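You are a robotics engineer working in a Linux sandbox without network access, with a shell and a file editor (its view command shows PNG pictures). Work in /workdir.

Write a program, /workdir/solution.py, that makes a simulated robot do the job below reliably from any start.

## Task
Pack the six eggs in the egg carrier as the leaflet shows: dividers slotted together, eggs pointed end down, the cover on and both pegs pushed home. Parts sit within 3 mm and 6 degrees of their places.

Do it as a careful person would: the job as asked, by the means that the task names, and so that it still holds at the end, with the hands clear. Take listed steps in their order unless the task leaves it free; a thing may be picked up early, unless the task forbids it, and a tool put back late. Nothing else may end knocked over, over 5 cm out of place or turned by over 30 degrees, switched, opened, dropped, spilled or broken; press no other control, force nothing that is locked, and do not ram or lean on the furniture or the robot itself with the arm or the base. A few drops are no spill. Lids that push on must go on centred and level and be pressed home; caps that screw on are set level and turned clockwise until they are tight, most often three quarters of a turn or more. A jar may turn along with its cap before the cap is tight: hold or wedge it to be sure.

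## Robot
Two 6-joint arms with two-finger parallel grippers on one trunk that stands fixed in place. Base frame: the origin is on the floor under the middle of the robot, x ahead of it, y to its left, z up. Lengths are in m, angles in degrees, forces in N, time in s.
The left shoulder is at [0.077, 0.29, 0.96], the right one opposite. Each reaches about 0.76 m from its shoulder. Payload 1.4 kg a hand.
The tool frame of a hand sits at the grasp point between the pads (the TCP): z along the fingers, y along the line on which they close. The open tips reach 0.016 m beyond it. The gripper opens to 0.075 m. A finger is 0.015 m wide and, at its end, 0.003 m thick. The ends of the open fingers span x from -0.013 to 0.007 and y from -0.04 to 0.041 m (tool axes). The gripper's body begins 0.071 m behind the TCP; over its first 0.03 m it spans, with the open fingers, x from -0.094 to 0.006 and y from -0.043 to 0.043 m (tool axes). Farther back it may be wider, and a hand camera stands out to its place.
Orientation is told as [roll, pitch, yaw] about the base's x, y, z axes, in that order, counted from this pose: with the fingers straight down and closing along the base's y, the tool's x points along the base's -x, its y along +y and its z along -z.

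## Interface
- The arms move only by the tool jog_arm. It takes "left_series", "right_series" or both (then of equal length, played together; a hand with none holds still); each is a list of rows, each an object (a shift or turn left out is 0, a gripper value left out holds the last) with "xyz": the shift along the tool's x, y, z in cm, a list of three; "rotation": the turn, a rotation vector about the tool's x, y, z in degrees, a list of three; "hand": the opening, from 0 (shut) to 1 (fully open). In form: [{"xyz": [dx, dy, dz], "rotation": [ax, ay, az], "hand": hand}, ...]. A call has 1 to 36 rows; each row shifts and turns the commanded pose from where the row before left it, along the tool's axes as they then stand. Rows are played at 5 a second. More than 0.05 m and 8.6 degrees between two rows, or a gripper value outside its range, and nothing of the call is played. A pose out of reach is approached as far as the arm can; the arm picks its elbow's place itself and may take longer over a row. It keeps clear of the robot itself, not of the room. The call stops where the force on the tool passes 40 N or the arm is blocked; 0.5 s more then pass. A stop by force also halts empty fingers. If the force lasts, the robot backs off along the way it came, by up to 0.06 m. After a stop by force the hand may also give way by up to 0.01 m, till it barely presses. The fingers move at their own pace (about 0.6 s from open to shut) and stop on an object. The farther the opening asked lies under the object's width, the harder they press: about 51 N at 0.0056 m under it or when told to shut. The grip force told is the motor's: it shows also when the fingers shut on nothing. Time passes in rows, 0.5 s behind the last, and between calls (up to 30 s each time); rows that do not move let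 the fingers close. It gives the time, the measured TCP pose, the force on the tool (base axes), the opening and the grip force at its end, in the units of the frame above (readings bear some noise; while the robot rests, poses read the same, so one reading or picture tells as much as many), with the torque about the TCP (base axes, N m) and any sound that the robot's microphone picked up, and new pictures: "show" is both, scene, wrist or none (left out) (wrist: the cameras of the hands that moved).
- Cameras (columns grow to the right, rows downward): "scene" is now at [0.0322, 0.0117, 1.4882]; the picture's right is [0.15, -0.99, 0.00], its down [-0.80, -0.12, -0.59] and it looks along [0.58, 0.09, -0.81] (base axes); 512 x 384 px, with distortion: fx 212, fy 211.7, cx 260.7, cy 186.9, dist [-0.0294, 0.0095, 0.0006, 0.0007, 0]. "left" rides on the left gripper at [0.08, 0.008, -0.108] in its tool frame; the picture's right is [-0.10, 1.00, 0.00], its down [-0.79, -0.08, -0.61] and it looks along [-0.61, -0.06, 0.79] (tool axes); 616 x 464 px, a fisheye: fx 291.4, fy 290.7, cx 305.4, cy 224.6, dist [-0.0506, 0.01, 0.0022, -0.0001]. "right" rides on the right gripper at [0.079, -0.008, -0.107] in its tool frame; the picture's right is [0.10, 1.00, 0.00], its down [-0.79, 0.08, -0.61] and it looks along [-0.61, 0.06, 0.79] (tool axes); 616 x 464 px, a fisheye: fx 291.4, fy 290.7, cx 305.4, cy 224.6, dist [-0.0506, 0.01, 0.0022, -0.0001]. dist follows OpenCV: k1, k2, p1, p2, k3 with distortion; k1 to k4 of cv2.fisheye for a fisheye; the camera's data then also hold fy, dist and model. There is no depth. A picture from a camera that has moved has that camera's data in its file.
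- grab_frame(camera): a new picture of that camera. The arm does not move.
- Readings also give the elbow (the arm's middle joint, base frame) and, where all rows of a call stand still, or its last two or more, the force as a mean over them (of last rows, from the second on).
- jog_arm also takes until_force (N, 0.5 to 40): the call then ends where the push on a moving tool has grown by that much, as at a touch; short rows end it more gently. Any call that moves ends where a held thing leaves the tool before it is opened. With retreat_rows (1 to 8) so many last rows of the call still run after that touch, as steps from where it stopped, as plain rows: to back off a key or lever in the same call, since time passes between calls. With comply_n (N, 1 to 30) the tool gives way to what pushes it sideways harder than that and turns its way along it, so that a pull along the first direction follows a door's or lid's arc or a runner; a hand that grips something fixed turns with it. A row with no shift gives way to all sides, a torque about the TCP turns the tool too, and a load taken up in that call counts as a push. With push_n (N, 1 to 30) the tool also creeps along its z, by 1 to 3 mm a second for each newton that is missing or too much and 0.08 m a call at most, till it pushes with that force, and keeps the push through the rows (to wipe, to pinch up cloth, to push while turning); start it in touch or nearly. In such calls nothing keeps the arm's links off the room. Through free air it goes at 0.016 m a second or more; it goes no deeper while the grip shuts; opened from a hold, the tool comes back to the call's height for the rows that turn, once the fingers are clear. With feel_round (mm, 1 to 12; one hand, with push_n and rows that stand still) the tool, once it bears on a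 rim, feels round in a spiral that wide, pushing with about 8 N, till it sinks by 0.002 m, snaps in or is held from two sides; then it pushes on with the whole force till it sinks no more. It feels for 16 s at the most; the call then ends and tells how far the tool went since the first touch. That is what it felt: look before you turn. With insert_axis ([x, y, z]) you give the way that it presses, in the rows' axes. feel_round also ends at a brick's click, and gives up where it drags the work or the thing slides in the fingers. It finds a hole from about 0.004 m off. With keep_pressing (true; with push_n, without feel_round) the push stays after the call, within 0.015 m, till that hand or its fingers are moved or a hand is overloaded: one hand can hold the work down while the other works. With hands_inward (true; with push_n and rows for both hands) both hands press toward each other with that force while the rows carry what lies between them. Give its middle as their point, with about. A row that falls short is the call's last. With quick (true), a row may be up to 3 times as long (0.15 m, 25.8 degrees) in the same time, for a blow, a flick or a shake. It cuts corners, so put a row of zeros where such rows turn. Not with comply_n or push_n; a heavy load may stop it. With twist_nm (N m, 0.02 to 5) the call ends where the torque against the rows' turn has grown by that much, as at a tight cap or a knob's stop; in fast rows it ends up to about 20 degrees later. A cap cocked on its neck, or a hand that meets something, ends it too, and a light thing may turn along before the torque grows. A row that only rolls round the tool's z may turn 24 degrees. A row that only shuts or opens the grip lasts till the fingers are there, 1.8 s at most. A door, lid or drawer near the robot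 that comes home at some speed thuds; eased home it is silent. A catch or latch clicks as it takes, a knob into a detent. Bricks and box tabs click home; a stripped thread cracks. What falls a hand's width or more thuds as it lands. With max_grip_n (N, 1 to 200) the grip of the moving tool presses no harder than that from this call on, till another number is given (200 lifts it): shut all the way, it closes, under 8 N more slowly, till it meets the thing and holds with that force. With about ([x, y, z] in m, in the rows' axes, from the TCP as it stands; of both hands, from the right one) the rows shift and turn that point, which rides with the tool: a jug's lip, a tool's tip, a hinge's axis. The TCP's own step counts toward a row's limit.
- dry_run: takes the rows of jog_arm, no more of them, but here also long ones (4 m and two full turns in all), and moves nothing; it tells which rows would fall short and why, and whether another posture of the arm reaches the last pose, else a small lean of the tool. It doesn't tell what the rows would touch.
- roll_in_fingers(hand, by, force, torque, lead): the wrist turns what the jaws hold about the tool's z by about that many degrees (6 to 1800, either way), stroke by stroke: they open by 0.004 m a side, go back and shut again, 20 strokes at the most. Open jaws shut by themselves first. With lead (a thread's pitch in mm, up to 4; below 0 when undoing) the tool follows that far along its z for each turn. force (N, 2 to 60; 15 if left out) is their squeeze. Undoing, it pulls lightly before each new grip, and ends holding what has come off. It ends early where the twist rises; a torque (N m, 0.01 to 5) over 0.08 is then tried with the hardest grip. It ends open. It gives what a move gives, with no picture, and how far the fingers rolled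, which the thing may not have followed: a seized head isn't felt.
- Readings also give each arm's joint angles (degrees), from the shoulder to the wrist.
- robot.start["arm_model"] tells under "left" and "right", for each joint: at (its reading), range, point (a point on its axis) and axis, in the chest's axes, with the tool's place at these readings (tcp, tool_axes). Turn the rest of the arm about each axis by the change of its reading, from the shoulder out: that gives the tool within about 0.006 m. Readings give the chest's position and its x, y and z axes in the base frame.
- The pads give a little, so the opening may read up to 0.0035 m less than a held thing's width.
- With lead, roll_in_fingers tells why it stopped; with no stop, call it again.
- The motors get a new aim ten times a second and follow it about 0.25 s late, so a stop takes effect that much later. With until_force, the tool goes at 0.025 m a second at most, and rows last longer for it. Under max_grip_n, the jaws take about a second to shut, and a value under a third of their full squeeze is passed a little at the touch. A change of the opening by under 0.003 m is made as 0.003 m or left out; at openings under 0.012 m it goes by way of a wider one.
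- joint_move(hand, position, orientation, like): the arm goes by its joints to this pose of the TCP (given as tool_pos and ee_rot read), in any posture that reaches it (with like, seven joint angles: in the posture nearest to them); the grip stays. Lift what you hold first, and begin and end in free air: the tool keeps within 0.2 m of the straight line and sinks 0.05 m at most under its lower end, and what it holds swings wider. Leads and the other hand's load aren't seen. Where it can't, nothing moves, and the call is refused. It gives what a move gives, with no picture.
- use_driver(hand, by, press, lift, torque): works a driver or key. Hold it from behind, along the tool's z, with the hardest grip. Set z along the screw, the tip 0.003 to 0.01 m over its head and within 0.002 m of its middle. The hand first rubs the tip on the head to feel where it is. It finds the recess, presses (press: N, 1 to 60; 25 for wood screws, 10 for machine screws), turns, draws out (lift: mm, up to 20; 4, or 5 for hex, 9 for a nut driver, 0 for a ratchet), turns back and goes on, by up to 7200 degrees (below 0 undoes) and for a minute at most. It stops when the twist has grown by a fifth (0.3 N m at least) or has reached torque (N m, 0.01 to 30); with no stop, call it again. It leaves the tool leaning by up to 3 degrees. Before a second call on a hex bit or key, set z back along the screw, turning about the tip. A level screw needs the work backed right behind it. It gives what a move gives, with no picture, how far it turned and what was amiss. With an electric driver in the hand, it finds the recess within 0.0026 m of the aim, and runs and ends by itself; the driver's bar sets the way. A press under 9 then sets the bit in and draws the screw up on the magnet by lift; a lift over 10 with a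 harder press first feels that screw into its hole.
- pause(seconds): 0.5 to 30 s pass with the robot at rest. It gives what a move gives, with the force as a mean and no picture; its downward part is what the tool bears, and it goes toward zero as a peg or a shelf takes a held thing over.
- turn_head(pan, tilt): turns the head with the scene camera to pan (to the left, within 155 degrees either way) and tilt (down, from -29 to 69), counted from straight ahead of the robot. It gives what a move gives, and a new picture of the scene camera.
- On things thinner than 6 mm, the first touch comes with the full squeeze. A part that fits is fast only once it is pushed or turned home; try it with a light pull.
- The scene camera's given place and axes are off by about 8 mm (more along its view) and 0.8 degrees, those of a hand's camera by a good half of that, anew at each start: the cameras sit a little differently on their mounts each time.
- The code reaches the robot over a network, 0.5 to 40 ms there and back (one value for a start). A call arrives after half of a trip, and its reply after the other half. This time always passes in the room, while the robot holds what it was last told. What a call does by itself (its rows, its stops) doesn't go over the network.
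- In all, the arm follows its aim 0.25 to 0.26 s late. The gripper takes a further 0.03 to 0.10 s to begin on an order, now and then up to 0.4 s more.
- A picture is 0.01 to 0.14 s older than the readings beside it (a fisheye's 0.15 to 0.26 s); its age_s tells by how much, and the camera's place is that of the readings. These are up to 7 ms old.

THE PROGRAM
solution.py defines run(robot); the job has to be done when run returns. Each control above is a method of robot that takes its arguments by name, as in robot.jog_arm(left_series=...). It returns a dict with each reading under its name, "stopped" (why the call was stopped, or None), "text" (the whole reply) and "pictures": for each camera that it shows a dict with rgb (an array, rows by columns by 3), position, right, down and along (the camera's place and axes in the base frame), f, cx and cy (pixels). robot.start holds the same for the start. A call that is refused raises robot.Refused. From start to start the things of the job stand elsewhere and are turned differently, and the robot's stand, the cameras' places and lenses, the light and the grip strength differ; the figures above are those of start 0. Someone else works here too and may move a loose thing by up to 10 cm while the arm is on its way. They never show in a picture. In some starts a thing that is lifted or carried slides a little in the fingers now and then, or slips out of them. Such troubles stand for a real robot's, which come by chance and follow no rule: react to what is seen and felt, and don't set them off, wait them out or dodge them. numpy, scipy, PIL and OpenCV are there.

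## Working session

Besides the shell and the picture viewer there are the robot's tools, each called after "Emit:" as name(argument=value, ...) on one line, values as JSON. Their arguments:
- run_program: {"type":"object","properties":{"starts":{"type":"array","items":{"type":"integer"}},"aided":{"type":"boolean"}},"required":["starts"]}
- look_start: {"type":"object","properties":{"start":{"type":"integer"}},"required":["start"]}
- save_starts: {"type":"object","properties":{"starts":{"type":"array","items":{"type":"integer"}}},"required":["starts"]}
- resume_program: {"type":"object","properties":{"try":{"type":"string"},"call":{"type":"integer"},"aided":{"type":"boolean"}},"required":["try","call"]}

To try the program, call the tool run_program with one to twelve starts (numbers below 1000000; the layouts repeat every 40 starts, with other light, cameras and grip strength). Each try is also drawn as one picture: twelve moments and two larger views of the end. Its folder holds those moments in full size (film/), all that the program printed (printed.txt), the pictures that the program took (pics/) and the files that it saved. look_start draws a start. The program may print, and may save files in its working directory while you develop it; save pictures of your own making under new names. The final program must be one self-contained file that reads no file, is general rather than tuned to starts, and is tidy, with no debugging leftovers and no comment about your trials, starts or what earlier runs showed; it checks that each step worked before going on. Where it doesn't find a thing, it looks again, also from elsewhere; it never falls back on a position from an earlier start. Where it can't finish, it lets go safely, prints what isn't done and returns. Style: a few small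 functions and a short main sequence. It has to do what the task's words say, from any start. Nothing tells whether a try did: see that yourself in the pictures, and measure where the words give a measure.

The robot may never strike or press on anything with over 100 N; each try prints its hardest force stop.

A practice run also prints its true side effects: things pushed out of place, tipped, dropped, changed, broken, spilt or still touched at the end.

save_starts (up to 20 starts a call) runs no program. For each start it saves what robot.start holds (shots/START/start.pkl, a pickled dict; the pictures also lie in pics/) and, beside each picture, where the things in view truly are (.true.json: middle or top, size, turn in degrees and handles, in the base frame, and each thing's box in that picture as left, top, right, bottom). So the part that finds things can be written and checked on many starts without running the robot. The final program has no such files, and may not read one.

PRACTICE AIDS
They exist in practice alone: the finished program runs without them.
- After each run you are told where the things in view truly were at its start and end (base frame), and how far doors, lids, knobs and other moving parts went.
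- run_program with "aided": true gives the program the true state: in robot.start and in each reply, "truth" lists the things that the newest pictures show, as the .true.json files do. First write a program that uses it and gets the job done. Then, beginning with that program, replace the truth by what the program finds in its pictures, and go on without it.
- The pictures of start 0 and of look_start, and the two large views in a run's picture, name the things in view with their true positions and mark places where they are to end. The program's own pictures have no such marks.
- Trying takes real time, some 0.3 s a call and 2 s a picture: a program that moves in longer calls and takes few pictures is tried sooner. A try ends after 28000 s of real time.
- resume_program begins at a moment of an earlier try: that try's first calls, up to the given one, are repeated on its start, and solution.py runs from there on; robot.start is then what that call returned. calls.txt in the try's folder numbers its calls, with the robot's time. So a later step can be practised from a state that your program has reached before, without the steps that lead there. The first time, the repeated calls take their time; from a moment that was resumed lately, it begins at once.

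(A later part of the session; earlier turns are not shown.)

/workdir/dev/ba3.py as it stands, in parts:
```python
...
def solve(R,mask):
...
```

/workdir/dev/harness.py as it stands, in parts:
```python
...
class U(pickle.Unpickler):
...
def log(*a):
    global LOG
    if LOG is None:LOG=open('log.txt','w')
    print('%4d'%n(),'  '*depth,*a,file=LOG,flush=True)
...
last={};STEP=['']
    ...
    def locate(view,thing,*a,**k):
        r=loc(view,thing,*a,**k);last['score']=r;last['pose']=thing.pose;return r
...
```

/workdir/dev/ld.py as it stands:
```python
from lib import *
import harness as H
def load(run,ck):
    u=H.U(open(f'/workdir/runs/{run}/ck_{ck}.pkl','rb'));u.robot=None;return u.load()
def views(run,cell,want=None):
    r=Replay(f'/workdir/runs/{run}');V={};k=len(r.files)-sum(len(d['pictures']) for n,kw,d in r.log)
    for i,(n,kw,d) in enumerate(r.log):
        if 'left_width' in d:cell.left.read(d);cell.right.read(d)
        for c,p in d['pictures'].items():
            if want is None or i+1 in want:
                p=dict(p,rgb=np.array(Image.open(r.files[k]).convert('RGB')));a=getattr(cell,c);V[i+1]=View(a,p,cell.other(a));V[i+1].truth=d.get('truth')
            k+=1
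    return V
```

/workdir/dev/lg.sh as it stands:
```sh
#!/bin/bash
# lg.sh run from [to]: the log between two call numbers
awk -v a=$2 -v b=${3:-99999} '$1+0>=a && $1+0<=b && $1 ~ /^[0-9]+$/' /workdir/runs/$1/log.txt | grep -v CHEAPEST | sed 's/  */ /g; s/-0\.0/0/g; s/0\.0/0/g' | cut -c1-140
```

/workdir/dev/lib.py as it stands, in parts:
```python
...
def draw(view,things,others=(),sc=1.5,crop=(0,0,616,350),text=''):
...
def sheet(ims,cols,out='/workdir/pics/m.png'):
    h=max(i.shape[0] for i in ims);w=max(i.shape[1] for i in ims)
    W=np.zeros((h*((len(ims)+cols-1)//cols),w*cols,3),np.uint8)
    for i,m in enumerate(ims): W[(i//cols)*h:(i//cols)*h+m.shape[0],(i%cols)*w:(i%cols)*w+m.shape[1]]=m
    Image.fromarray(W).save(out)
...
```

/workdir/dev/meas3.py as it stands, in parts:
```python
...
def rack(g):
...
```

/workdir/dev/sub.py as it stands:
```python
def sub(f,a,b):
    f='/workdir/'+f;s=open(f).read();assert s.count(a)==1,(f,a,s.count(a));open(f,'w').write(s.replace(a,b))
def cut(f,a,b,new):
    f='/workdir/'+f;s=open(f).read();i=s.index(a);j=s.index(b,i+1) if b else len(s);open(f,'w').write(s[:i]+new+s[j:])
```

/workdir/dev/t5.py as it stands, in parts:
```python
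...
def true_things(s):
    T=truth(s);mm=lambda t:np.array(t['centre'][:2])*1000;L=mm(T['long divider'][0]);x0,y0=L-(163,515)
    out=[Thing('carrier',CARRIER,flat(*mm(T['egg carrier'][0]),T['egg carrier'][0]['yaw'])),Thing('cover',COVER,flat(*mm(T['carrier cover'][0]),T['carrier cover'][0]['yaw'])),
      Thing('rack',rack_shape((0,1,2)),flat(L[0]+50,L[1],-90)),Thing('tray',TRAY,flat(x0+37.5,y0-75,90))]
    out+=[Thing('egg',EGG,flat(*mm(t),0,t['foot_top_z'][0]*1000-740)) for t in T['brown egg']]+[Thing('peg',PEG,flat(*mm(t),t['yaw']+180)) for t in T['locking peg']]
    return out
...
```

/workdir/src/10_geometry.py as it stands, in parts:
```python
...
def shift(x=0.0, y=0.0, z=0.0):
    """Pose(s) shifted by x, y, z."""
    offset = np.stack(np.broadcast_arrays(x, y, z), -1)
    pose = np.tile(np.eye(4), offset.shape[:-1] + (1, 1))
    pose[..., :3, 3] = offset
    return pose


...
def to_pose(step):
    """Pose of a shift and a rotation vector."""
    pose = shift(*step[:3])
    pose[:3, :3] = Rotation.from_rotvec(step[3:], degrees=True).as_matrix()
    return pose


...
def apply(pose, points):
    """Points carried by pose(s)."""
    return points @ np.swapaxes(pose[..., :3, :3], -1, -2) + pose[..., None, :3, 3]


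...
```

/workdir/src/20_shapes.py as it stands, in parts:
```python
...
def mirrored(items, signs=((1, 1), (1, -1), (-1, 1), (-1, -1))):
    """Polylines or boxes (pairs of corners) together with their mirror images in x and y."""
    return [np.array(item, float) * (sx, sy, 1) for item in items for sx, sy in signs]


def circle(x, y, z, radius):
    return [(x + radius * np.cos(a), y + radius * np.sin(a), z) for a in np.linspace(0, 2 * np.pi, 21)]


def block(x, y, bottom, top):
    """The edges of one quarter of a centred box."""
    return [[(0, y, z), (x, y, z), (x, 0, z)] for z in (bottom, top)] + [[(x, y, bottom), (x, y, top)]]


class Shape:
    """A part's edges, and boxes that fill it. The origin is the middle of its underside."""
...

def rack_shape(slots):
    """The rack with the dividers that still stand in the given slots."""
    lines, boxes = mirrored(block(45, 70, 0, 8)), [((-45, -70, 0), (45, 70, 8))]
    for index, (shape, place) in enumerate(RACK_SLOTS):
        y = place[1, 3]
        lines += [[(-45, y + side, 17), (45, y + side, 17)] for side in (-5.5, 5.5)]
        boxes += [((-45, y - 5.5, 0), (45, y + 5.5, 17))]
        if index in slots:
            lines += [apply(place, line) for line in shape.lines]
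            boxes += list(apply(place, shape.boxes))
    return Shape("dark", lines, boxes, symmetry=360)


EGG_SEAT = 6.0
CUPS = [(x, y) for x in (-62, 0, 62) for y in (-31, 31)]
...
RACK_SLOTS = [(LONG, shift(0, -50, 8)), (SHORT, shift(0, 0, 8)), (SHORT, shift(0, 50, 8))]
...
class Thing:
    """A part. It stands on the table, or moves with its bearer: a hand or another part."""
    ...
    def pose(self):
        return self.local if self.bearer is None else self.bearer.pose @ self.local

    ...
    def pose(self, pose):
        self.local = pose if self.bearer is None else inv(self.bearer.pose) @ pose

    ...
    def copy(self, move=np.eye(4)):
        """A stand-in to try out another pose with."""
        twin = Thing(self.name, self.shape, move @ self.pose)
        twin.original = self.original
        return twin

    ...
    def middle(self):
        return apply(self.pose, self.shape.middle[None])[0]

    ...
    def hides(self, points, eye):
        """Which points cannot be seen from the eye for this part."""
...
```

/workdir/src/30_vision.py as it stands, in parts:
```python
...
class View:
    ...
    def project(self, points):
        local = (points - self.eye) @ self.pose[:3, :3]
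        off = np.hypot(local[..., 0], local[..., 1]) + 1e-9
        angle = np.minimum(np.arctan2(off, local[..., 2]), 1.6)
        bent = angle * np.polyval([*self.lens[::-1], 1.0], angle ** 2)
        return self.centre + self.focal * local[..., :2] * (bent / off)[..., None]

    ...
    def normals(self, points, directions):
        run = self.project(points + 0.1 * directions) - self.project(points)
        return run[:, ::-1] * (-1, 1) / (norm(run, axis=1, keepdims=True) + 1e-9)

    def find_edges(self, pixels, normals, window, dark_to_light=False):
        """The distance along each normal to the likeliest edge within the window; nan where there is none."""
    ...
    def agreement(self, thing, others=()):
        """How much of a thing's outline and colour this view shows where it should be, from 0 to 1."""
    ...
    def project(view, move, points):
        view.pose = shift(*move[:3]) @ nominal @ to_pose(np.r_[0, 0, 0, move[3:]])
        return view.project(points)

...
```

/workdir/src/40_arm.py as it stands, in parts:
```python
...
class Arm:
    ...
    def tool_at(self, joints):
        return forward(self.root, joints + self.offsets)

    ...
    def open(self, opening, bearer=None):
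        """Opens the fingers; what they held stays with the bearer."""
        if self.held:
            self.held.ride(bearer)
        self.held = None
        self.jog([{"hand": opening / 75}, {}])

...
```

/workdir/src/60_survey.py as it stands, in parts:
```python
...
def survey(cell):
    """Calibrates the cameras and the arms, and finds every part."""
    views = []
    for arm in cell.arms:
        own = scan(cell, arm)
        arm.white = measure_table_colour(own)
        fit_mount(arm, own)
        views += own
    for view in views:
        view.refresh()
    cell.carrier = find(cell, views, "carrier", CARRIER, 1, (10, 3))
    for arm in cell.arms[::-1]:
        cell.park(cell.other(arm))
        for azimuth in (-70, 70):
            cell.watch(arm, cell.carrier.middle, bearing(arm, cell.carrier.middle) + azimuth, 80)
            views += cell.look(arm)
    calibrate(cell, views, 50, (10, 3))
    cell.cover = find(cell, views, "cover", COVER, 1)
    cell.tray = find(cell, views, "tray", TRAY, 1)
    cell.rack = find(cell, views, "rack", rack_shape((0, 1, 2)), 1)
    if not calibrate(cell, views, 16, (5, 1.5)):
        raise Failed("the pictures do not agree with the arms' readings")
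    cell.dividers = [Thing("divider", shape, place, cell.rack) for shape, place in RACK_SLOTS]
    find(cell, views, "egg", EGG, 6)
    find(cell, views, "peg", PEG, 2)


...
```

```bash
cd /workdir; ls runs | tail -20; for s in 4 6; do echo "== $s"; grep -n "divider 2\|divider 3\|CHECKPOINT" runs/019_start$s/log.txt | head; done; dev/lg.sh 019_start4 225 400 | head -80
```

```text
009_start9
010_start0
010_start22
011_start22
012_start0
012_start22
012_start37
013_start22
013_start37
014_start22
015_start22
016_start22
017_start22
018_start22
019_start1
019_start2
019_start3
019_start4
019_start5
019_start6
== 4
18:  40  CHECKPOINT 1
44:  91  CHECKPOINT 2
83: 215  CHECKPOINT 3
84: 215  ##### divider 2 of 3
124: 349  CHECKPOINT 4
125: 349  ##### divider 3 of 3
== 6
18:  39  CHECKPOINT 1
43:  95  CHECKPOINT 2
81: 214  CHECKPOINT 3
82: 214  ##### divider 2 of 3
 231 slide l 12 calls way [3.3 1.7 -30.6] err [-0.4 -0.3 -0.4 0 0.3 0] lead [2.5 -1.0 5.4]
 233 see l rack 0.69 moved [0.9 -2.4 0.2 0.1 -0.7 -0.2]
 244 slide l 11 calls way [3.3 -2.4 -20.7] err [-1.3 0 -3.8 -0.2 0.2 -0.1] lead [-0.2 -1.3 -0.6]
 246 see l rack 0.67 moved [-0.4 0.5 0.2 0.1 0 -0.1]
 252 slide l 6 calls way [0.9 1.0 4.2] err [-0.2 -0.2 0.5 0.2 0.1 -0.2] lead [2.3 -1.8 5.0]
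 254 see l rack 0.67 moved [0 -0.1 0 0.1 -0.1 0]
 255 shut l 2.3
 268 slide l 13 calls way [-1.5 0 13.8] err [1.7 0.5 -1.6 0.1 -0.3 -0.2] lead [-4.7 -1.7 -7.3]
 269 shut l 1.9
 269 PUT
 270 travel l [413.3 52.0 842.2] q [-31. 57. 54. 75. -3. 30.]
 271 travel r [328.3 -56.2 935.2] q [ 37. -3. 125. 19. 15. 17.]
 274 see l carrier 0.90 moved [-2.3 1.9 0.6 0 0.3 0.1]
 274 see r divider 0.78 moved [1.2 0.1 1.2 0.1 -4.5 0.2]
 274 => divider [31.9 0.6 74.0] ypr [90.2 1.1 -1.0] grip [12.1 -0.1 28.6] F [0.4 -0.2 -0.1]
 285 slide l 11 calls way [-1.0 0.3 -19.4] err [0.4 0.4 0.1 0 0.3 0.2] lead [0.8 -0.9 2.7]
 288 see l carrier 0.93 moved [-0.2 1.0 0.7 0 0.1 0.1]
 288 => divider [31.7 -2.5 54.8] ypr [90 6.0 0.1] grip [11.7 -0.1 28.5] F [2.1 -0.3 0]
 297 slide l 9 calls way [-0.2 0.7 -9.3] err [-0.9 -0.2 -1.8 0.2 0 -0.1] lead [0.5 -0.7 1.4]
 300 see l carrier 0.95 moved [-0.3 -0.6 -0.1 -0.1 0 -0.1]
 300 => divider [30.4 -3.1 43.7] ypr [90 6.0 0.3] grip [11.7 -0.1 28.5] F [1.9 -0.6 -0.6]
 308 slide l 8 calls way [3.8 -0.4 1.8] err [0.2 0.3 0.3 -0.2 -0.2 0] lead [1.3 -1.3 4.8]
 311 see l carrier 0.94 moved [0.8 0.8 0.2 -0.1 0 0.1]
 311 => divider [31.4 -0.3 45.5] ypr [89.7 5.7 -0.1] grip [12.0 -0.1 28.5] F [2.4 -1.8 -1.3]
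 320 slide l 9 calls way [-2.0 0.3 -6.9] err [-0.8 -1.1 -0.6 0.1 0.2 -0.2] lead [-0.1 1.3 -1.9]
 323 see l carrier 0.88 moved [0.2 -0.3 -0.8 0.1 -0.1 -0.1]
 323 => divider [30.7 0.9 37.1] ypr [90.2 0.1 -0.1] grip [11.7 -0.2 28.6] F [-2.8 0.5 0.5]
 334 slide l 11 calls way [-1.2 -0.4 -18.6] err [0.1 0.1 1.9 0 0.2 0] lead [-3.3 4.4 -8.0]
 337 see l carrier 0.90 moved [0 -0.2 -0.4 0.1 -0.2 -0.1]
 337 => divider [30.8 0.2 21.0] ypr [90 0.4 0] grip [11.8 -0.2 28.7] F [-2.5 1.1 2.9]
 346 slide l 7 calls way [0 0 45.0] err [-0.8 0.5 -0.7 0.1 0 0] lead [1.0 -1.7 6.0]
 349 see l carrier 0.92 moved [-0.8 -0.4 0.6 -0.1 0.2 0.1]
 349 see r divider 0.88 moved [-1.7 0.4 -0.5 0.1 0 0]
 349 => divider [30.8 -1.6 20.8] ypr [89.9 0.3 -0.4] F [0.3 -0.3 -0.9]
 349 APPROVE divider
 349 CHECKPOINT 4
 349 ##### divider 3 of 3
 349 TAKE divider
 350 travel r [260 -320 990] q [ -5. -15. 115. 71. 1. 4.]
 351 travel l [647.6 430.7 827.5] q [ 9. 62. 51. 45. -4. -99.]
 353 see l rack 0.74 moved [0.3 1.9 -0.9 0 0.2 0.3]
 360 slide l 7 calls way [6.2 2.9 -32.4] err [0.4 1.0 -0.3 -0.3 -0.1 0.3] lead [0.8 0.4 -3.0]
 362 see l rack 0.65 moved [-0.3 0.1 0.9 -0.1 0.4 0]
 367 slide l 5 calls way [3.9 -0.4 -20.8] err [0 0.1 0.5 0 0 0.1] lead [1.6 0.2 -1.8]
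 369 see l rack 0.58 moved [0.3 -1.5 0.1 -0.1 0.2 -0.3]
 376 slide l 7 calls way [0.2 -1.8 -0.7] err [1.0 0.1 1.1 0.2 -0.3 0] lead [-2.1 -2.9 -6.0]
 378 see l rack 0.60 moved [-0.1 -1.4 -0.5 0 0.5 -0.1]
 385 slide l 7 calls way [-0.7 -1.6 -1.9] err [0.8 0.8 2.0 0.2 -0.3 0] lead [-5.7 -7.9 -12.0]
 387 see l rack 0.63 moved [-0.2 -0.7 -0.2 -0.2 0.3 -0.1]
 388 shut l 4.2
```

```bash
cd /workdir; cat > dev/a1.py <<'E'
from ld import *
ims=[]
for run,ck,ns in(('019_start4',4,(353,362)),('019_start2',4,None),('019_start1',4,None)):
    cell=load(run,ck)
    if ns is None:
        import re
        L=[l for l in open(f'/workdir/runs/{run}/log.txt') if 'see l rack' in l];ns=[int(L[-4].split()[0])]
    V=views(run,cell,ns)
    for n,v in V.items():
        t=cell.rack;print(n,locate(v,t,10,3))
        uv=v.project(t.middle[None])[0]
        im=draw(v,[],(),sc=3,crop=(uv[0]-150,uv[1]-100,uv[0]+150,uv[1]+70),text=str(n));ims.append(im)
sheet(ims,2)
E
PYTHONPATH=dev python3 dev/a1.py
```

```text
Traceback (most recent call last):
  File "/workdir/dev/a1.py", line 1, in <module>
    from ld import *
  File "/workdir/dev/ld.py", line 1, in <module>
    from lib import *
  File "/workdir/dev/lib.py", line 3, in <module>
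    exec(''.join(open(f).read() for f in sorted(glob.glob('/workdir/src/*.py'))),globals())
    ~~~~^^^^^^^^^^^^^^^^^^^^^^^^^^^^^^^^^^^^^^^^^^^^^^^^^^^^^^^^^^^^^^^^^^^^^^^^^^^^^^^^^^^
  File "<string>", line 7, in <module>
ModuleNotFoundError: No module named 'cv2'
```

View /workdir/pics/m.png

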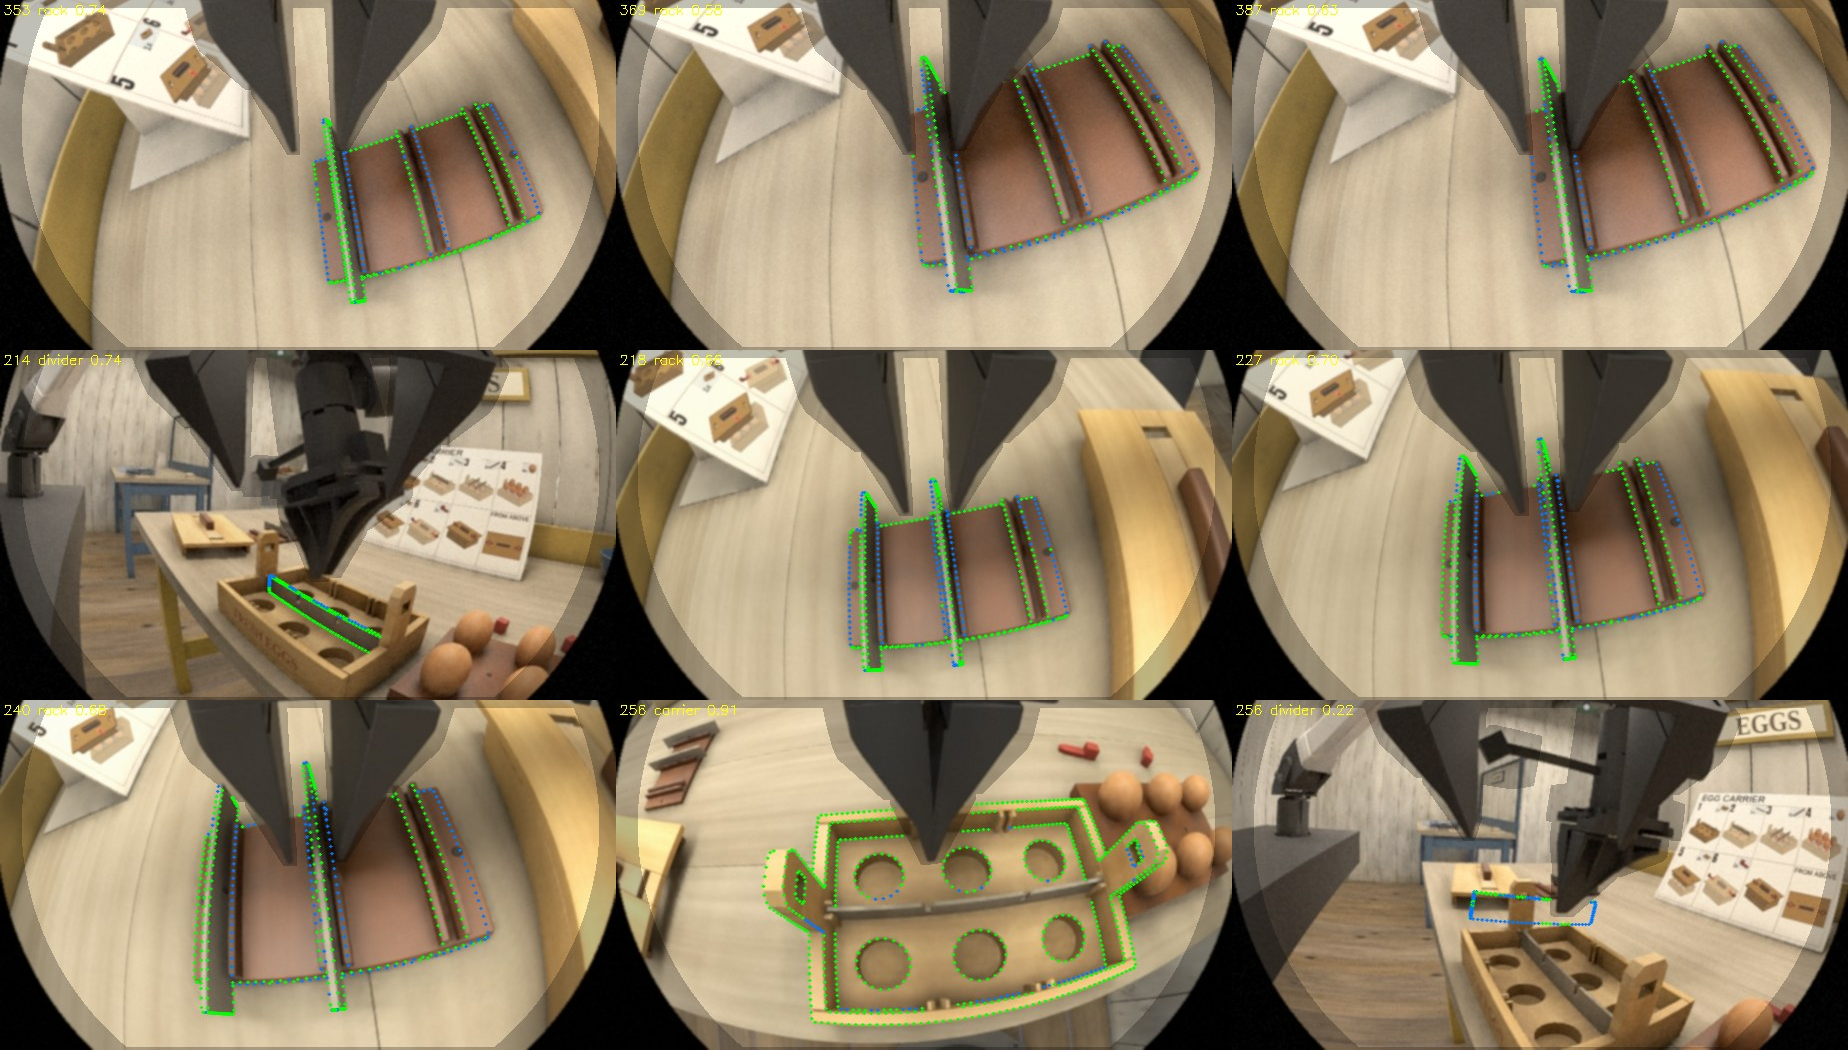

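View /workdir/pics/m.png

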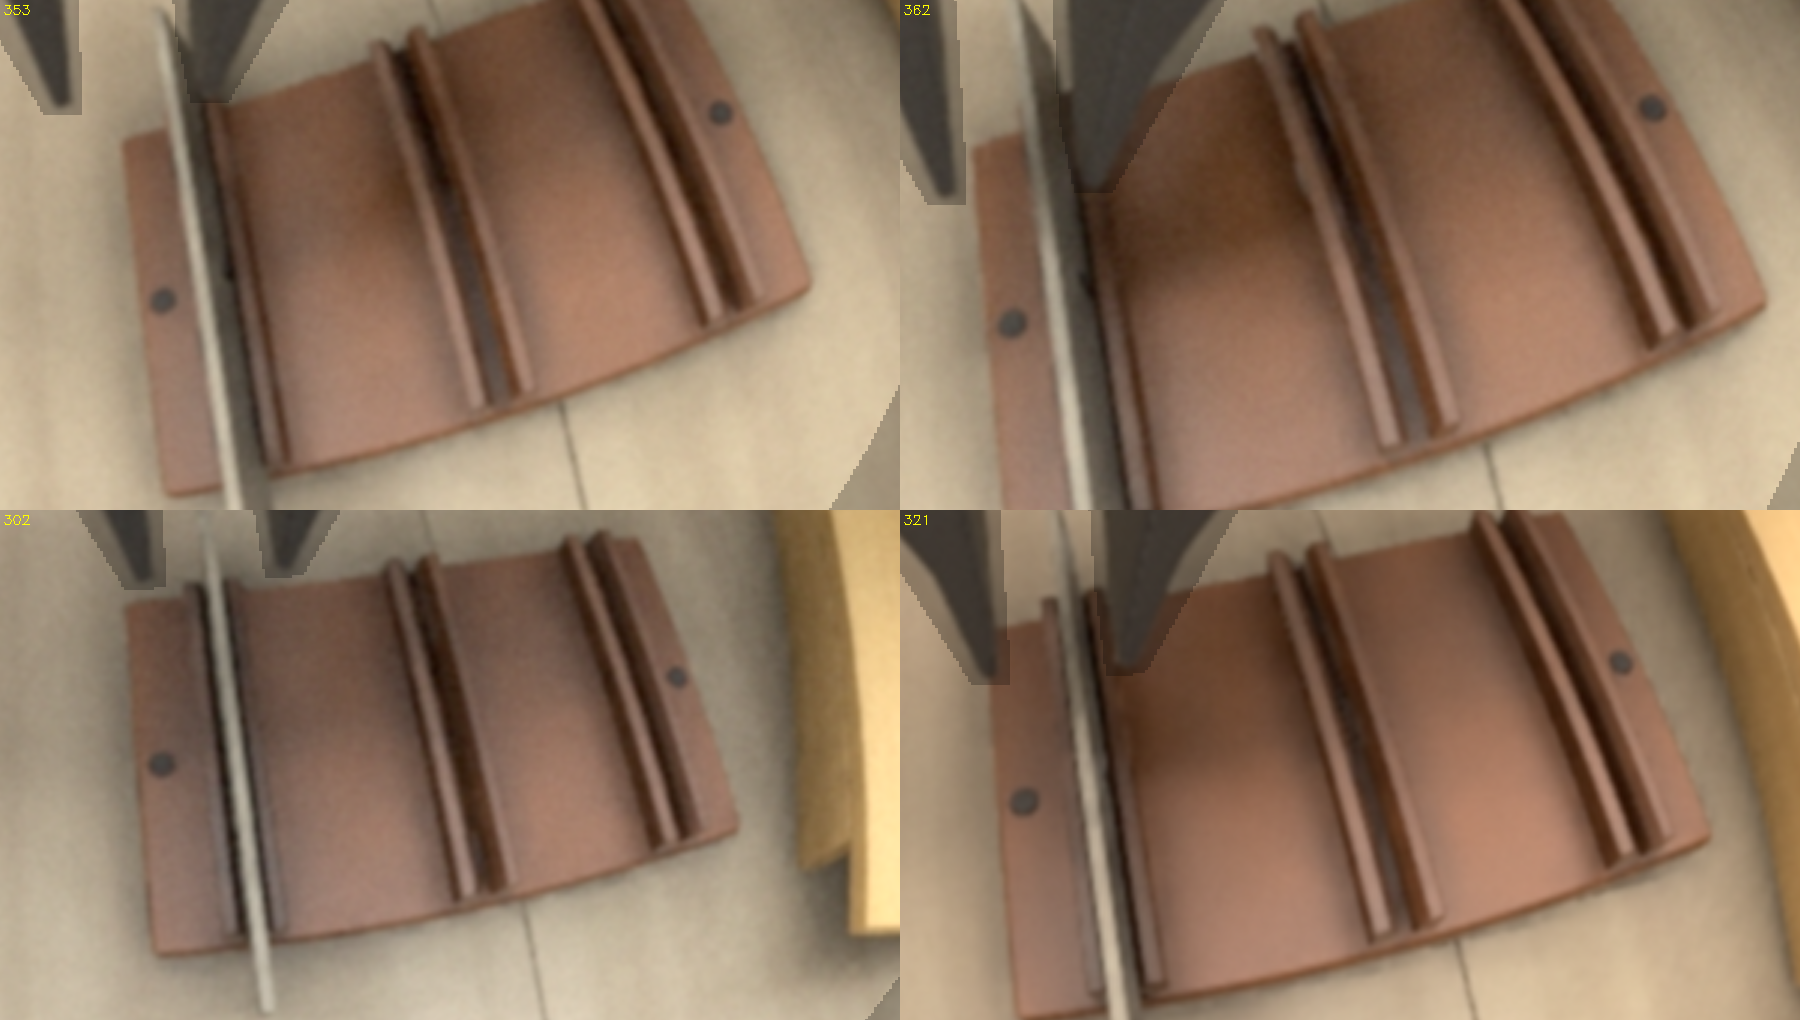

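```bash
cd /workdir; cat > dev/ba6.py <<'E'
from ld import *
import ba3
names='bx by bz rin rout rz rx pitch sy sr bot'.split();p0=np.array([45,70,8,2.7,6.2,17,45,50,63,3.,0])
def shape(p,slots):
    bx,by,bz,rin,rout,rz,rx,pitch,sy,sr,bot=p
    lines=mirrored([[(0,by,z),(bx,by,z),(bx,0,z)] for z in(bot,bz)]);boxes=[((-bx,-by,bot),(bx,by,bz))]
    for i,(sh,pl) in enumerate(RACK_SLOTS):
        y=pitch*(i-1)
        for s in(1,-1):
            lines+=[[(-rx,y+s*r,z),(rx,y+s*r,z)] for r,z in((rin,rz),(rout,rz))]
            boxes+=[((-rx,y+s*rin,bot),(rx,y+s*rout,rz))]
        if i in slots:
            pl=shift(0,y,8);lines+=[apply(pl,l) for l in sh.lines];boxes+=list(apply(pl,sh.boxes))
    lines+=[circle(0,s*sy,bz+.1,sr) for s in(1,-1)]
    return Shape('dark',lines,boxes,spacing=4.3,symmetry=360)
data=[]
for s in(1,2,3,4,6):
    run='019_start%d'%s;cell=load(run,3);slots=[0,1,2];ns={}
    for l in open(f'/workdir/runs/{run}/log.txt'):
        if '##### divider' in l:slots=list(range(int(l.split()[3])-1,3))
        if 'see l rack' in l:ns[int(l.split()[0])]=slots
        if 'RECOVER' in l:break
    V=views(run,cell,ns)
    for n,v in V.items():
        t=Thing('rack',rack_shape(ns[n]),cell.rack.pose);sc=locate(v,t,12,3);data.append((v,t,ns[n]))
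print(len(data));p=p0.copy()
for it in range(5):
    R=[];ag=[]
    for v,t,sl in data:
        t.shape=shape(p,sl);fit([v],{t:(t.pose,np.array([3,3,3,1,1,1.]))});ag.append(v.agreement(t))
        S=t.shape;P,D=apply(t.pose,S.points),S.directions@t.pose[:3,:3].T
        g=(v.at(v.free,v.project(P))>0)&~t.hides(P,v.eye)
        uv=v.project(P);N=v.normals(P,D);e=v.find_edges(uv,N,3);g&=np.isfinite(e)
        d=lambda P2:(((v.project(P2)-uv)*N).sum(1)*100)[g]
        J=np.array([d(apply(t.pose@to_pose(np.eye(6)[k]*.01)@inv(t.pose),P)) for k in range(6)]).T
        L=np.array([d(apply(t.pose,shape(p+.01*np.eye(len(p))[k],sl).points)) for k in range(len(p))]).T
        R.append((J,L,e[g]))
    x=np.zeros(len(p));ps=[np.zeros(6) for r in R]
    for sc in(2,1.5,1,.7,.7):
        A=np.eye(len(x))*3;A[7,7]=1e6;b=np.zeros(len(x));Hs=[]
        for (J,L,e),q in zip(R,ps):
            w=1/(1+((e-J@q-L@x)/sc)**2);Hh=np.linalg.solve((J.T*w)@J+1e-3*np.eye(6),(J.T*w));Lr=L-J@(Hh@L);er=e-J@(Hh@e);A+=(Lr.T*w)@Lr;b+=(Lr.T*w)@er;Hs.append(Hh)
        x=np.linalg.solve(A,b);ps=[Hh@(e-L@x) for Hh,(J,L,e) in zip(Hs,R)]
    p+=x;print('%.3f'%np.mean(ag),dict(zip(names,p.round(2).tolist())))
sheet([draw(v,[t],(),sc=3,crop=tuple(np.r_[v.project(t.middle[None])[0]-(150,100),v.project(t.middle[None])[0]+(150,70)])) for v,t,_ in data[8::11][:4]],2)
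E
python3 dev/ba6.py
```

```text
55
0.623 {'bx': 44.76, 'by': 71.14, 'bz': 7.35, 'rin': 2.92, 'rout': 6.23, 'rz': 16.1, 'rx': 45.0, 'pitch': 50.0, 'sy': 63.06, 'sr': 2.95, 'bot': 0.7}
0.684 {'bx': 44.57, 'by': 71.74, 'bz': 7.21, 'rin': 3.44, 'rout': 6.47, 'rz': 16.56, 'rx': 45.0, 'pitch': 50.0, 'sy': 63.29, 'sr': 2.84, 'bot': 0.33}
0.768 {'bx': 44.47, 'by': 71.82, 'bz': 7.12, 'rin': 3.61, 'rout': 6.59, 'rz': 16.81, 'rx': 45.01, 'pitch': 50.0, 'sy': 64.8, 'sr': 2.41, 'bot': -0.03}
0.786 {'bx': 44.43, 'by': 71.75, 'bz': 7.28, 'rin': 3.63, 'rout': 6.62, 'rz': 16.85, 'rx': 45.01, 'pitch': 50.0, 'sy': 66.05, 'sr': 2.95, 'bot': -0.11}
0.812 {'bx': 44.38, 'by': 71.73, 'bz': 7.31, 'rin': 3.63, 'rout': 6.62, 'rz': 16.85, 'rx': 45.02, 'pitch': 50.0, 'sy': 66.13, 'sr': 3.09, 'bot': -0.23}
```

View /workdir/pics/m.png

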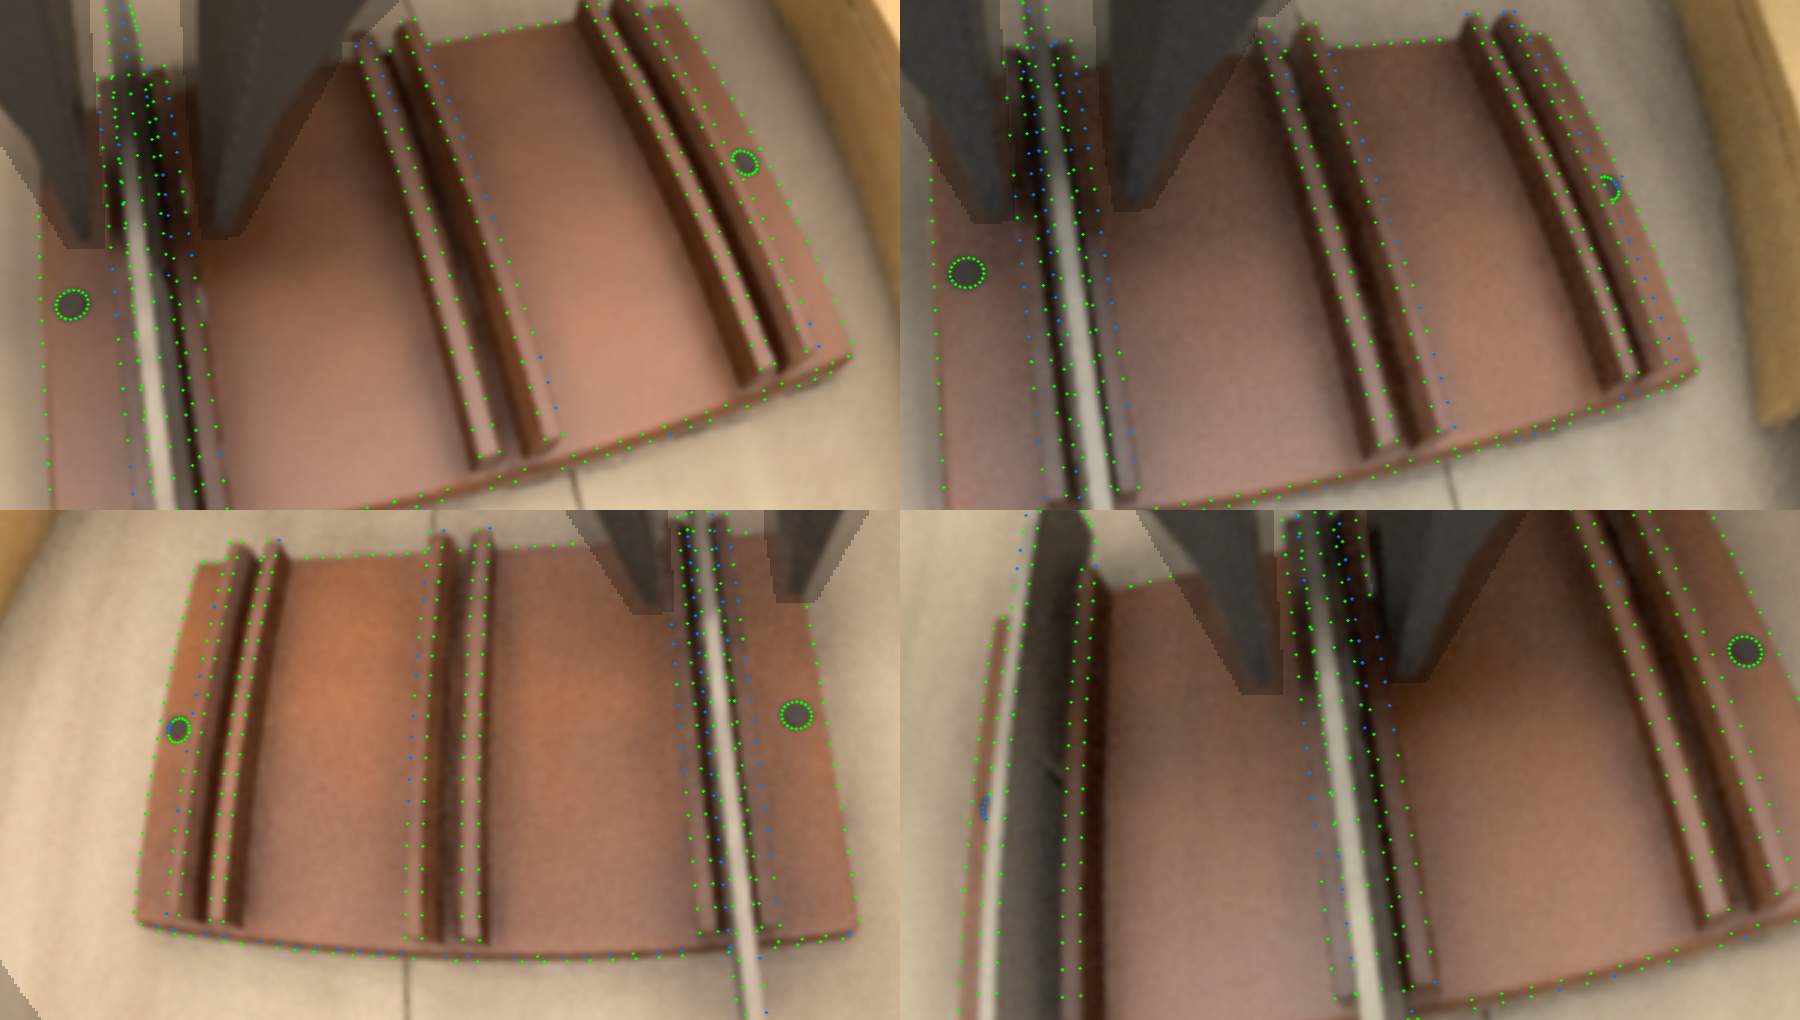

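```bash
cd /workdir; cat > dev/rd.py <<'E'
"""rd.py RUN lo hi side pat: readings and truth per call"""
import pickle,sys,numpy as np
run,lo,hi,side,pat=sys.argv[1],int(sys.argv[2]),int(sys.argv[3]),sys.argv[4],sys.argv[5]
st,log=pickle.load(open(f'/workdir/runs/{run}/rec.pkl','rb'));prev=None
for i,(n,k,d) in enumerate(log):
    if not lo<=i+1<=hi:continue
    T=' '.join('(%.0f,%.0f,%.0f t%s y%s)'%(*np.array(t['centre'])*1000-(0,0,740),t.get('tilt'),t['yaw']) for t in d.get('truth') or [] if pat in t['name'])
    s=''
    if side+'_width' in d:s='t%.1f p%s w%.1f g%.0f F%s'%(d['time_s'],(np.array(d[side+'_tool_pos'])*1000-(0,0,740)).round(1),d[side+'_width']*1000,d[side+'_grip_force'],d[side+'_force'])
    print(i+1,n[:5],s,T if T!=prev else '');prev=T
E
python3 dev/rd.py 019_start6 236 256 left short; python3 dev/rd.py 019_start4 384 404 left short
```

```text
236 jog_a t250.9 p[611.4 374.7  31.4] w19.8 g0 F[-1.8, 0.6, 0.4] (610,390,20 t0 y-90.0) (660,390,20 t0 y-90.0)
237 jog_a t251.7 p[611.7 375.6  31.2] w19.8 g0 F[-5.1, 0.1, 0.7] 
238 jog_a t252.4 p[612.2 374.6  31.3] w19.8 g0 F[-3.5, -0.3, 0.0] 
239 pause t253.4 p[612.2 374.4  31.5] w19.8 g0 F[-0.3, 0.4, -0.3] 
240 grab_  
241 jog_a t259.7 p[606.7 374.7  29.9] w7.3 g7 F[-1.8, 0.1, 0.1] (609,390,20 t10 y-90.0) (660,390,20 t0 y-90.0)
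242 jog_a t260.4 p[606.6 374.5  30.3] w7.3 g7 F[3.6, -0.8, 0.6] 
243 jog_a t261.1 p[606.5 374.4  30.4] w7.3 g7 F[1.7, -0.4, -1.6] 
244 jog_a t261.9 p[606.6 374.   30.9] w7.3 g7 F[1.2, -0.1, -4.2] 
245 jog_a t262.6 p[606.5 374.4  31.2] w7.3 g6 F[8.6, 1.3, -5.2] 
246 jog_a t263.3 p[605.6 374.4  31.2] w7.3 g6 F[3.7, 0.7, -7.9] 
247 jog_a t264.5 p[604.2 374.   64. ] w0.0 g10 F[4.0, 0.6, 0.5] 
248 jog_a t265.3 p[605.1 374.8  58.4] w0.0 g10 F[0.5, -0.2, 1.0] 
249 jog_a t266.0 p[604.5 375.3  48.8] w0.0 g10 F[-4.4, 0.3, 1.2] 
250 jog_a t266.7 p[604.9 374.6  44.3] w0.0 g10 F[-4.0, -1.3, 0.9] 
251 jog_a t268.0 p[605.6 374.2  44.5] w0.0 g10 F[1.0, -0.1, 0.6] 
252 jog_a t274.4 p[414.9  64.1 104.4] w0.0 g10 F[1.4, -0.4, 0.9] 
253 jog_a t278.2 p[414.2  64.2 104.1] w0.0 g10 F[1.0, -1.3, 1.4] 
254 pause t279.2 p[414.2  64.2 104.1] w0.0 g11 F[0.0, 0.5, 0.4] 
255 grab_  
256 grab_  
384 jog_a t387.7 p[660.7 427.3  34.2] w19.7 g0 F[-4.5, -0.3, 2.6] (399,54,32 t0 y0.0) (660,440,20 t0 y-90.0)
385 jog_a t388.4 p[660.8 427.2  34.7] w19.7 g0 F[2.7, 1.0, 2.5] 
386 pause t389.4 p[660.7 427.2  34.5] w19.7 g0 F[1.6, 0.8, 2.6] 
387 grab_  
388 jog_a t391.9 p[656.2 425.5  31.8] w4.2 g10 F[0.1, 0.0, 3.0] (399,54,32 t0 y0.0) (659,440,20 t10 y-90.0)
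389 jog_a t392.6 p[656.1 425.6  32.7] w4.2 g11 F[8.5, 1.5, 1.5] 
390 jog_a t393.4 p[655.7 425.   31.6] w4.2 g11 F[-8.4, -0.5, -0.8] 
391 jog_a t394.1 p[655.9 425.4  32.9] w4.2 g11 F[2.3, 1.3, -2.5] 
392 jog_a t394.8 p[655.8 425.4  33.4] w4.2 g11 F[7.4, 1.8, -3.3] (399,54,32 t0 y0.0) (659,440,20 t11 y-90.0)
393 jog_a t395.6 p[654.9 424.8  32.8] w4.2 g10 F[-4.1, 0.9, -4.9] (399,54,32 t0 y0.0) (658,440,20 t11 y-90.0)
394 jog_a t396.5 p[654.1 425.1  32.9] w4.2 g11 F[-2.9, 0.5, -7.2] (399,54,32 t0 y0.0) (658,439,20 t11 y-90.0)
395 jog_a t397.7 p[652.1 427.4  47.8] w3.4 g4 F[6.7, 2.0, -3.8] (399,54,32 t0 y0.0) (657,441,27 t15 y-92.0)
396 jog_a t398.4 p[651.6 427.6  52.7] w3.6 g6 F[14.6, 4.7, -4.0] (399,54,32 t0 y0.0) (656,442,29 t17 y-93.0)
397 jog_a t399.7 p[650.6 428.9  54.5] w2.7 g9 F[-3.0, 1.5, -2.1] (399,54,32 t0 y0.0) (656,443,31 t19 y-93.0)
398 jog_a t400.4 p[650.7 428.4  54.4] w2.7 g8 F[6.3, 2.5, -1.0] 
399 jog_a t401.1 p[650.9 427.8  53.3] w2.5 g8 F[-1.5, 2.3, 0.6] (399,54,32 t0 y0.0) (656,442,31 t18 y-93.0)
400 jog_a t401.9 p[651.1 426.2  49.8] w2.5 g8 F[-9.7, -1.6, 1.9] (399,54,32 t0 y0.0) (656,441,29 t17 y-92.0)
401 jog_a t402.6 p[651.9 424.7  46.3] w2.5 g8 F[-11.0, 0.6, 0.8] (399,54,32 t0 y0.0) (657,440,26 t15 y-92.0)
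402 jog_a t403.9 p[651.9 424.6  46.6] w2.1 g30 F[-2.6, 0.5, 2.1] 
403 jog_a t411.0 p[410.7 121.6 103.4] w0.0 g40 F[-0.8, -0.3, -0.3] (365,35,32 t0 y22.0) (406,181,32 t88 y17.0)
404 jog_a t411.7 p[410.6 121.4 103.2] w0.0 g41 F[-0.7, 0.5, -0.6] 
```

```bash
cd /workdir; cat > /tmp/e.py <<'E'
import sys;sys.path.insert(0,'/workdir/dev')
from sub import *
cut('src/20_shapes.py','def rack_shape','EGG_SEAT = ','''def rack_shape(slots):
    """The rack with dividers standing in the given slots."""
    lines = mirrored(block(44.4, 71.7, 0, 7.4)) + [circle(0, y, 8, 3) for y in (-66, 66)]
    boxes = [((-44.4, -71.7, 0), (44.4, 71.7, 7.4))]
    for y, side in product((-50, 0, 50), (-1, 1)):
        lines += [[(-44.4, y + side * edge, 16.9), (44.4, y + side * edge, 16.9)] for edge in (3.6, 6.6)]
        boxes += [((-44.4, y + side * 3.6, 0), (44.4, y + side * 6.6, 16.9))]
    for shape, place in slots:
        lines += [apply(place, line) for line in shape.lines]
        boxes += list(apply(place, shape.boxes))
    return Shape("dark", lines, boxes, symmetry=360)


''')
sub('src/60_survey.py','rack_shape((0, 1, 2))','rack_shape(RACK_SLOTS)')
sub('dev/t5.py','rack_shape((0,1,2))','rack_shape(RACK_SLOTS)')
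E
python3 /tmp/e.py; cat > dev/a2.py <<'E'
from ld import *
for s in(1,2,3,4,6):
    run='019_start%d'%s;cell=load(run,3);slots=[0,1,2];ns={};last=None
    for l in open(f'/workdir/runs/{run}/log.txt'):
        if '##### divider' in l:slots=list(range(int(l.split()[3])-1,3))
        if 'see l rack' in l:last=int(l.split()[0]),slots
        if 'shut l' in l and last:ns[last[0]]=last[1],l.split()[-1];last=None
        if 'RECOVER' in l:break
    V=views(run,cell,ns)
    for n,v in V.items():
        sl,w=ns[n];S=[RACK_SLOTS[i] for i in sl];tool=v.arm.tool_at(v.joints);r=[]
        for sh,ride in((rack_shape(S),0),(rack_shape(()),1)):
            t=Thing('rack',sh,cell.rack.pose);o=[Thing('d',a,b,t) for a,b in S]*ride
            sc=locate(v,t,12,3,o);sc=locate(v,t,6,2,o);g=inv(t.pose@S[0][1])@tool@shift(*PAD)
            r.append('%.2f %s'%(sc,g[:3,3].round(1)))
        print(s,n,'w',w,'roll %.0f pitch %.0f'%tuple(np.degrees(np.arcsin(g[[1,0],2]))),*r)
E
python3 dev/a2.py
```

```text
1 129 w 1.6 roll -1 pitch -9 0.81 [-0.8 -0.3 21.5] 0.92 [-0.8 -0.4 21.4]
1 234 w 1.6 roll 2 pitch 1 0.87 [12.9  0.4 22. ] 0.90 [12.8  0.5 22. ]
1 352 w 2.3 roll 11 pitch -0 0.86 [14.1  0.2 20.6] 0.91 [13.9  0.3 20.8]
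2 119 w 1.9 roll -1 pitch -9 0.79 [-0.3 -0.4 22.4] 0.85 [-0.3 -0.2 22.4]
2 223 w 1.9 roll 1 pitch 1 0.83 [13.4  0.  22. ] 0.85 [13.3  0.1 22. ]
2 334 w 1.5 roll 1 pitch 1 0.79 [14.4  0.8 21.8] 0.78 [14.4  0.8 21.6]
3 129 w 1.8 roll -1 pitch 9 0.79 [-0.6 -0.  22.9] 0.78 [-0.6 -0.  23.1]
3 237 w 1.8 roll 1 pitch -1 0.87 [-14.    0.3  20.5] 0.89 [-13.9   0.3  20.5]
3 363 w 1.5 roll 1 pitch 1 0.79 [-14.8   0.   21.1] 0.77 [-15.2   0.   20.8]
4 134 w 1.9 roll 2 pitch -19 0.76 [ 1.2 -0.2 21.6] 0.86 [ 0.9 -0.1 21.2]
4 254 w 2.3 roll 13 pitch 0 0.87 [13.7  0.  21.2] 0.86 [13.5  0.2 21.3]
4 387 w 4.2 roll 22 pitch 0 0.85 [12.2  1.5 22.4] 0.84 [12.1  1.5 22.4]
6 131 w 1.8 roll 2 pitch -19 0.83 [-1.  -0.2 22.5] 0.88 [-1.3  0.  22. ]
6 240 w 7.3 roll 13 pitch 1 0.85 [13.1  0.6 19.9] 0.84 [13.   0.6 20. ]
```

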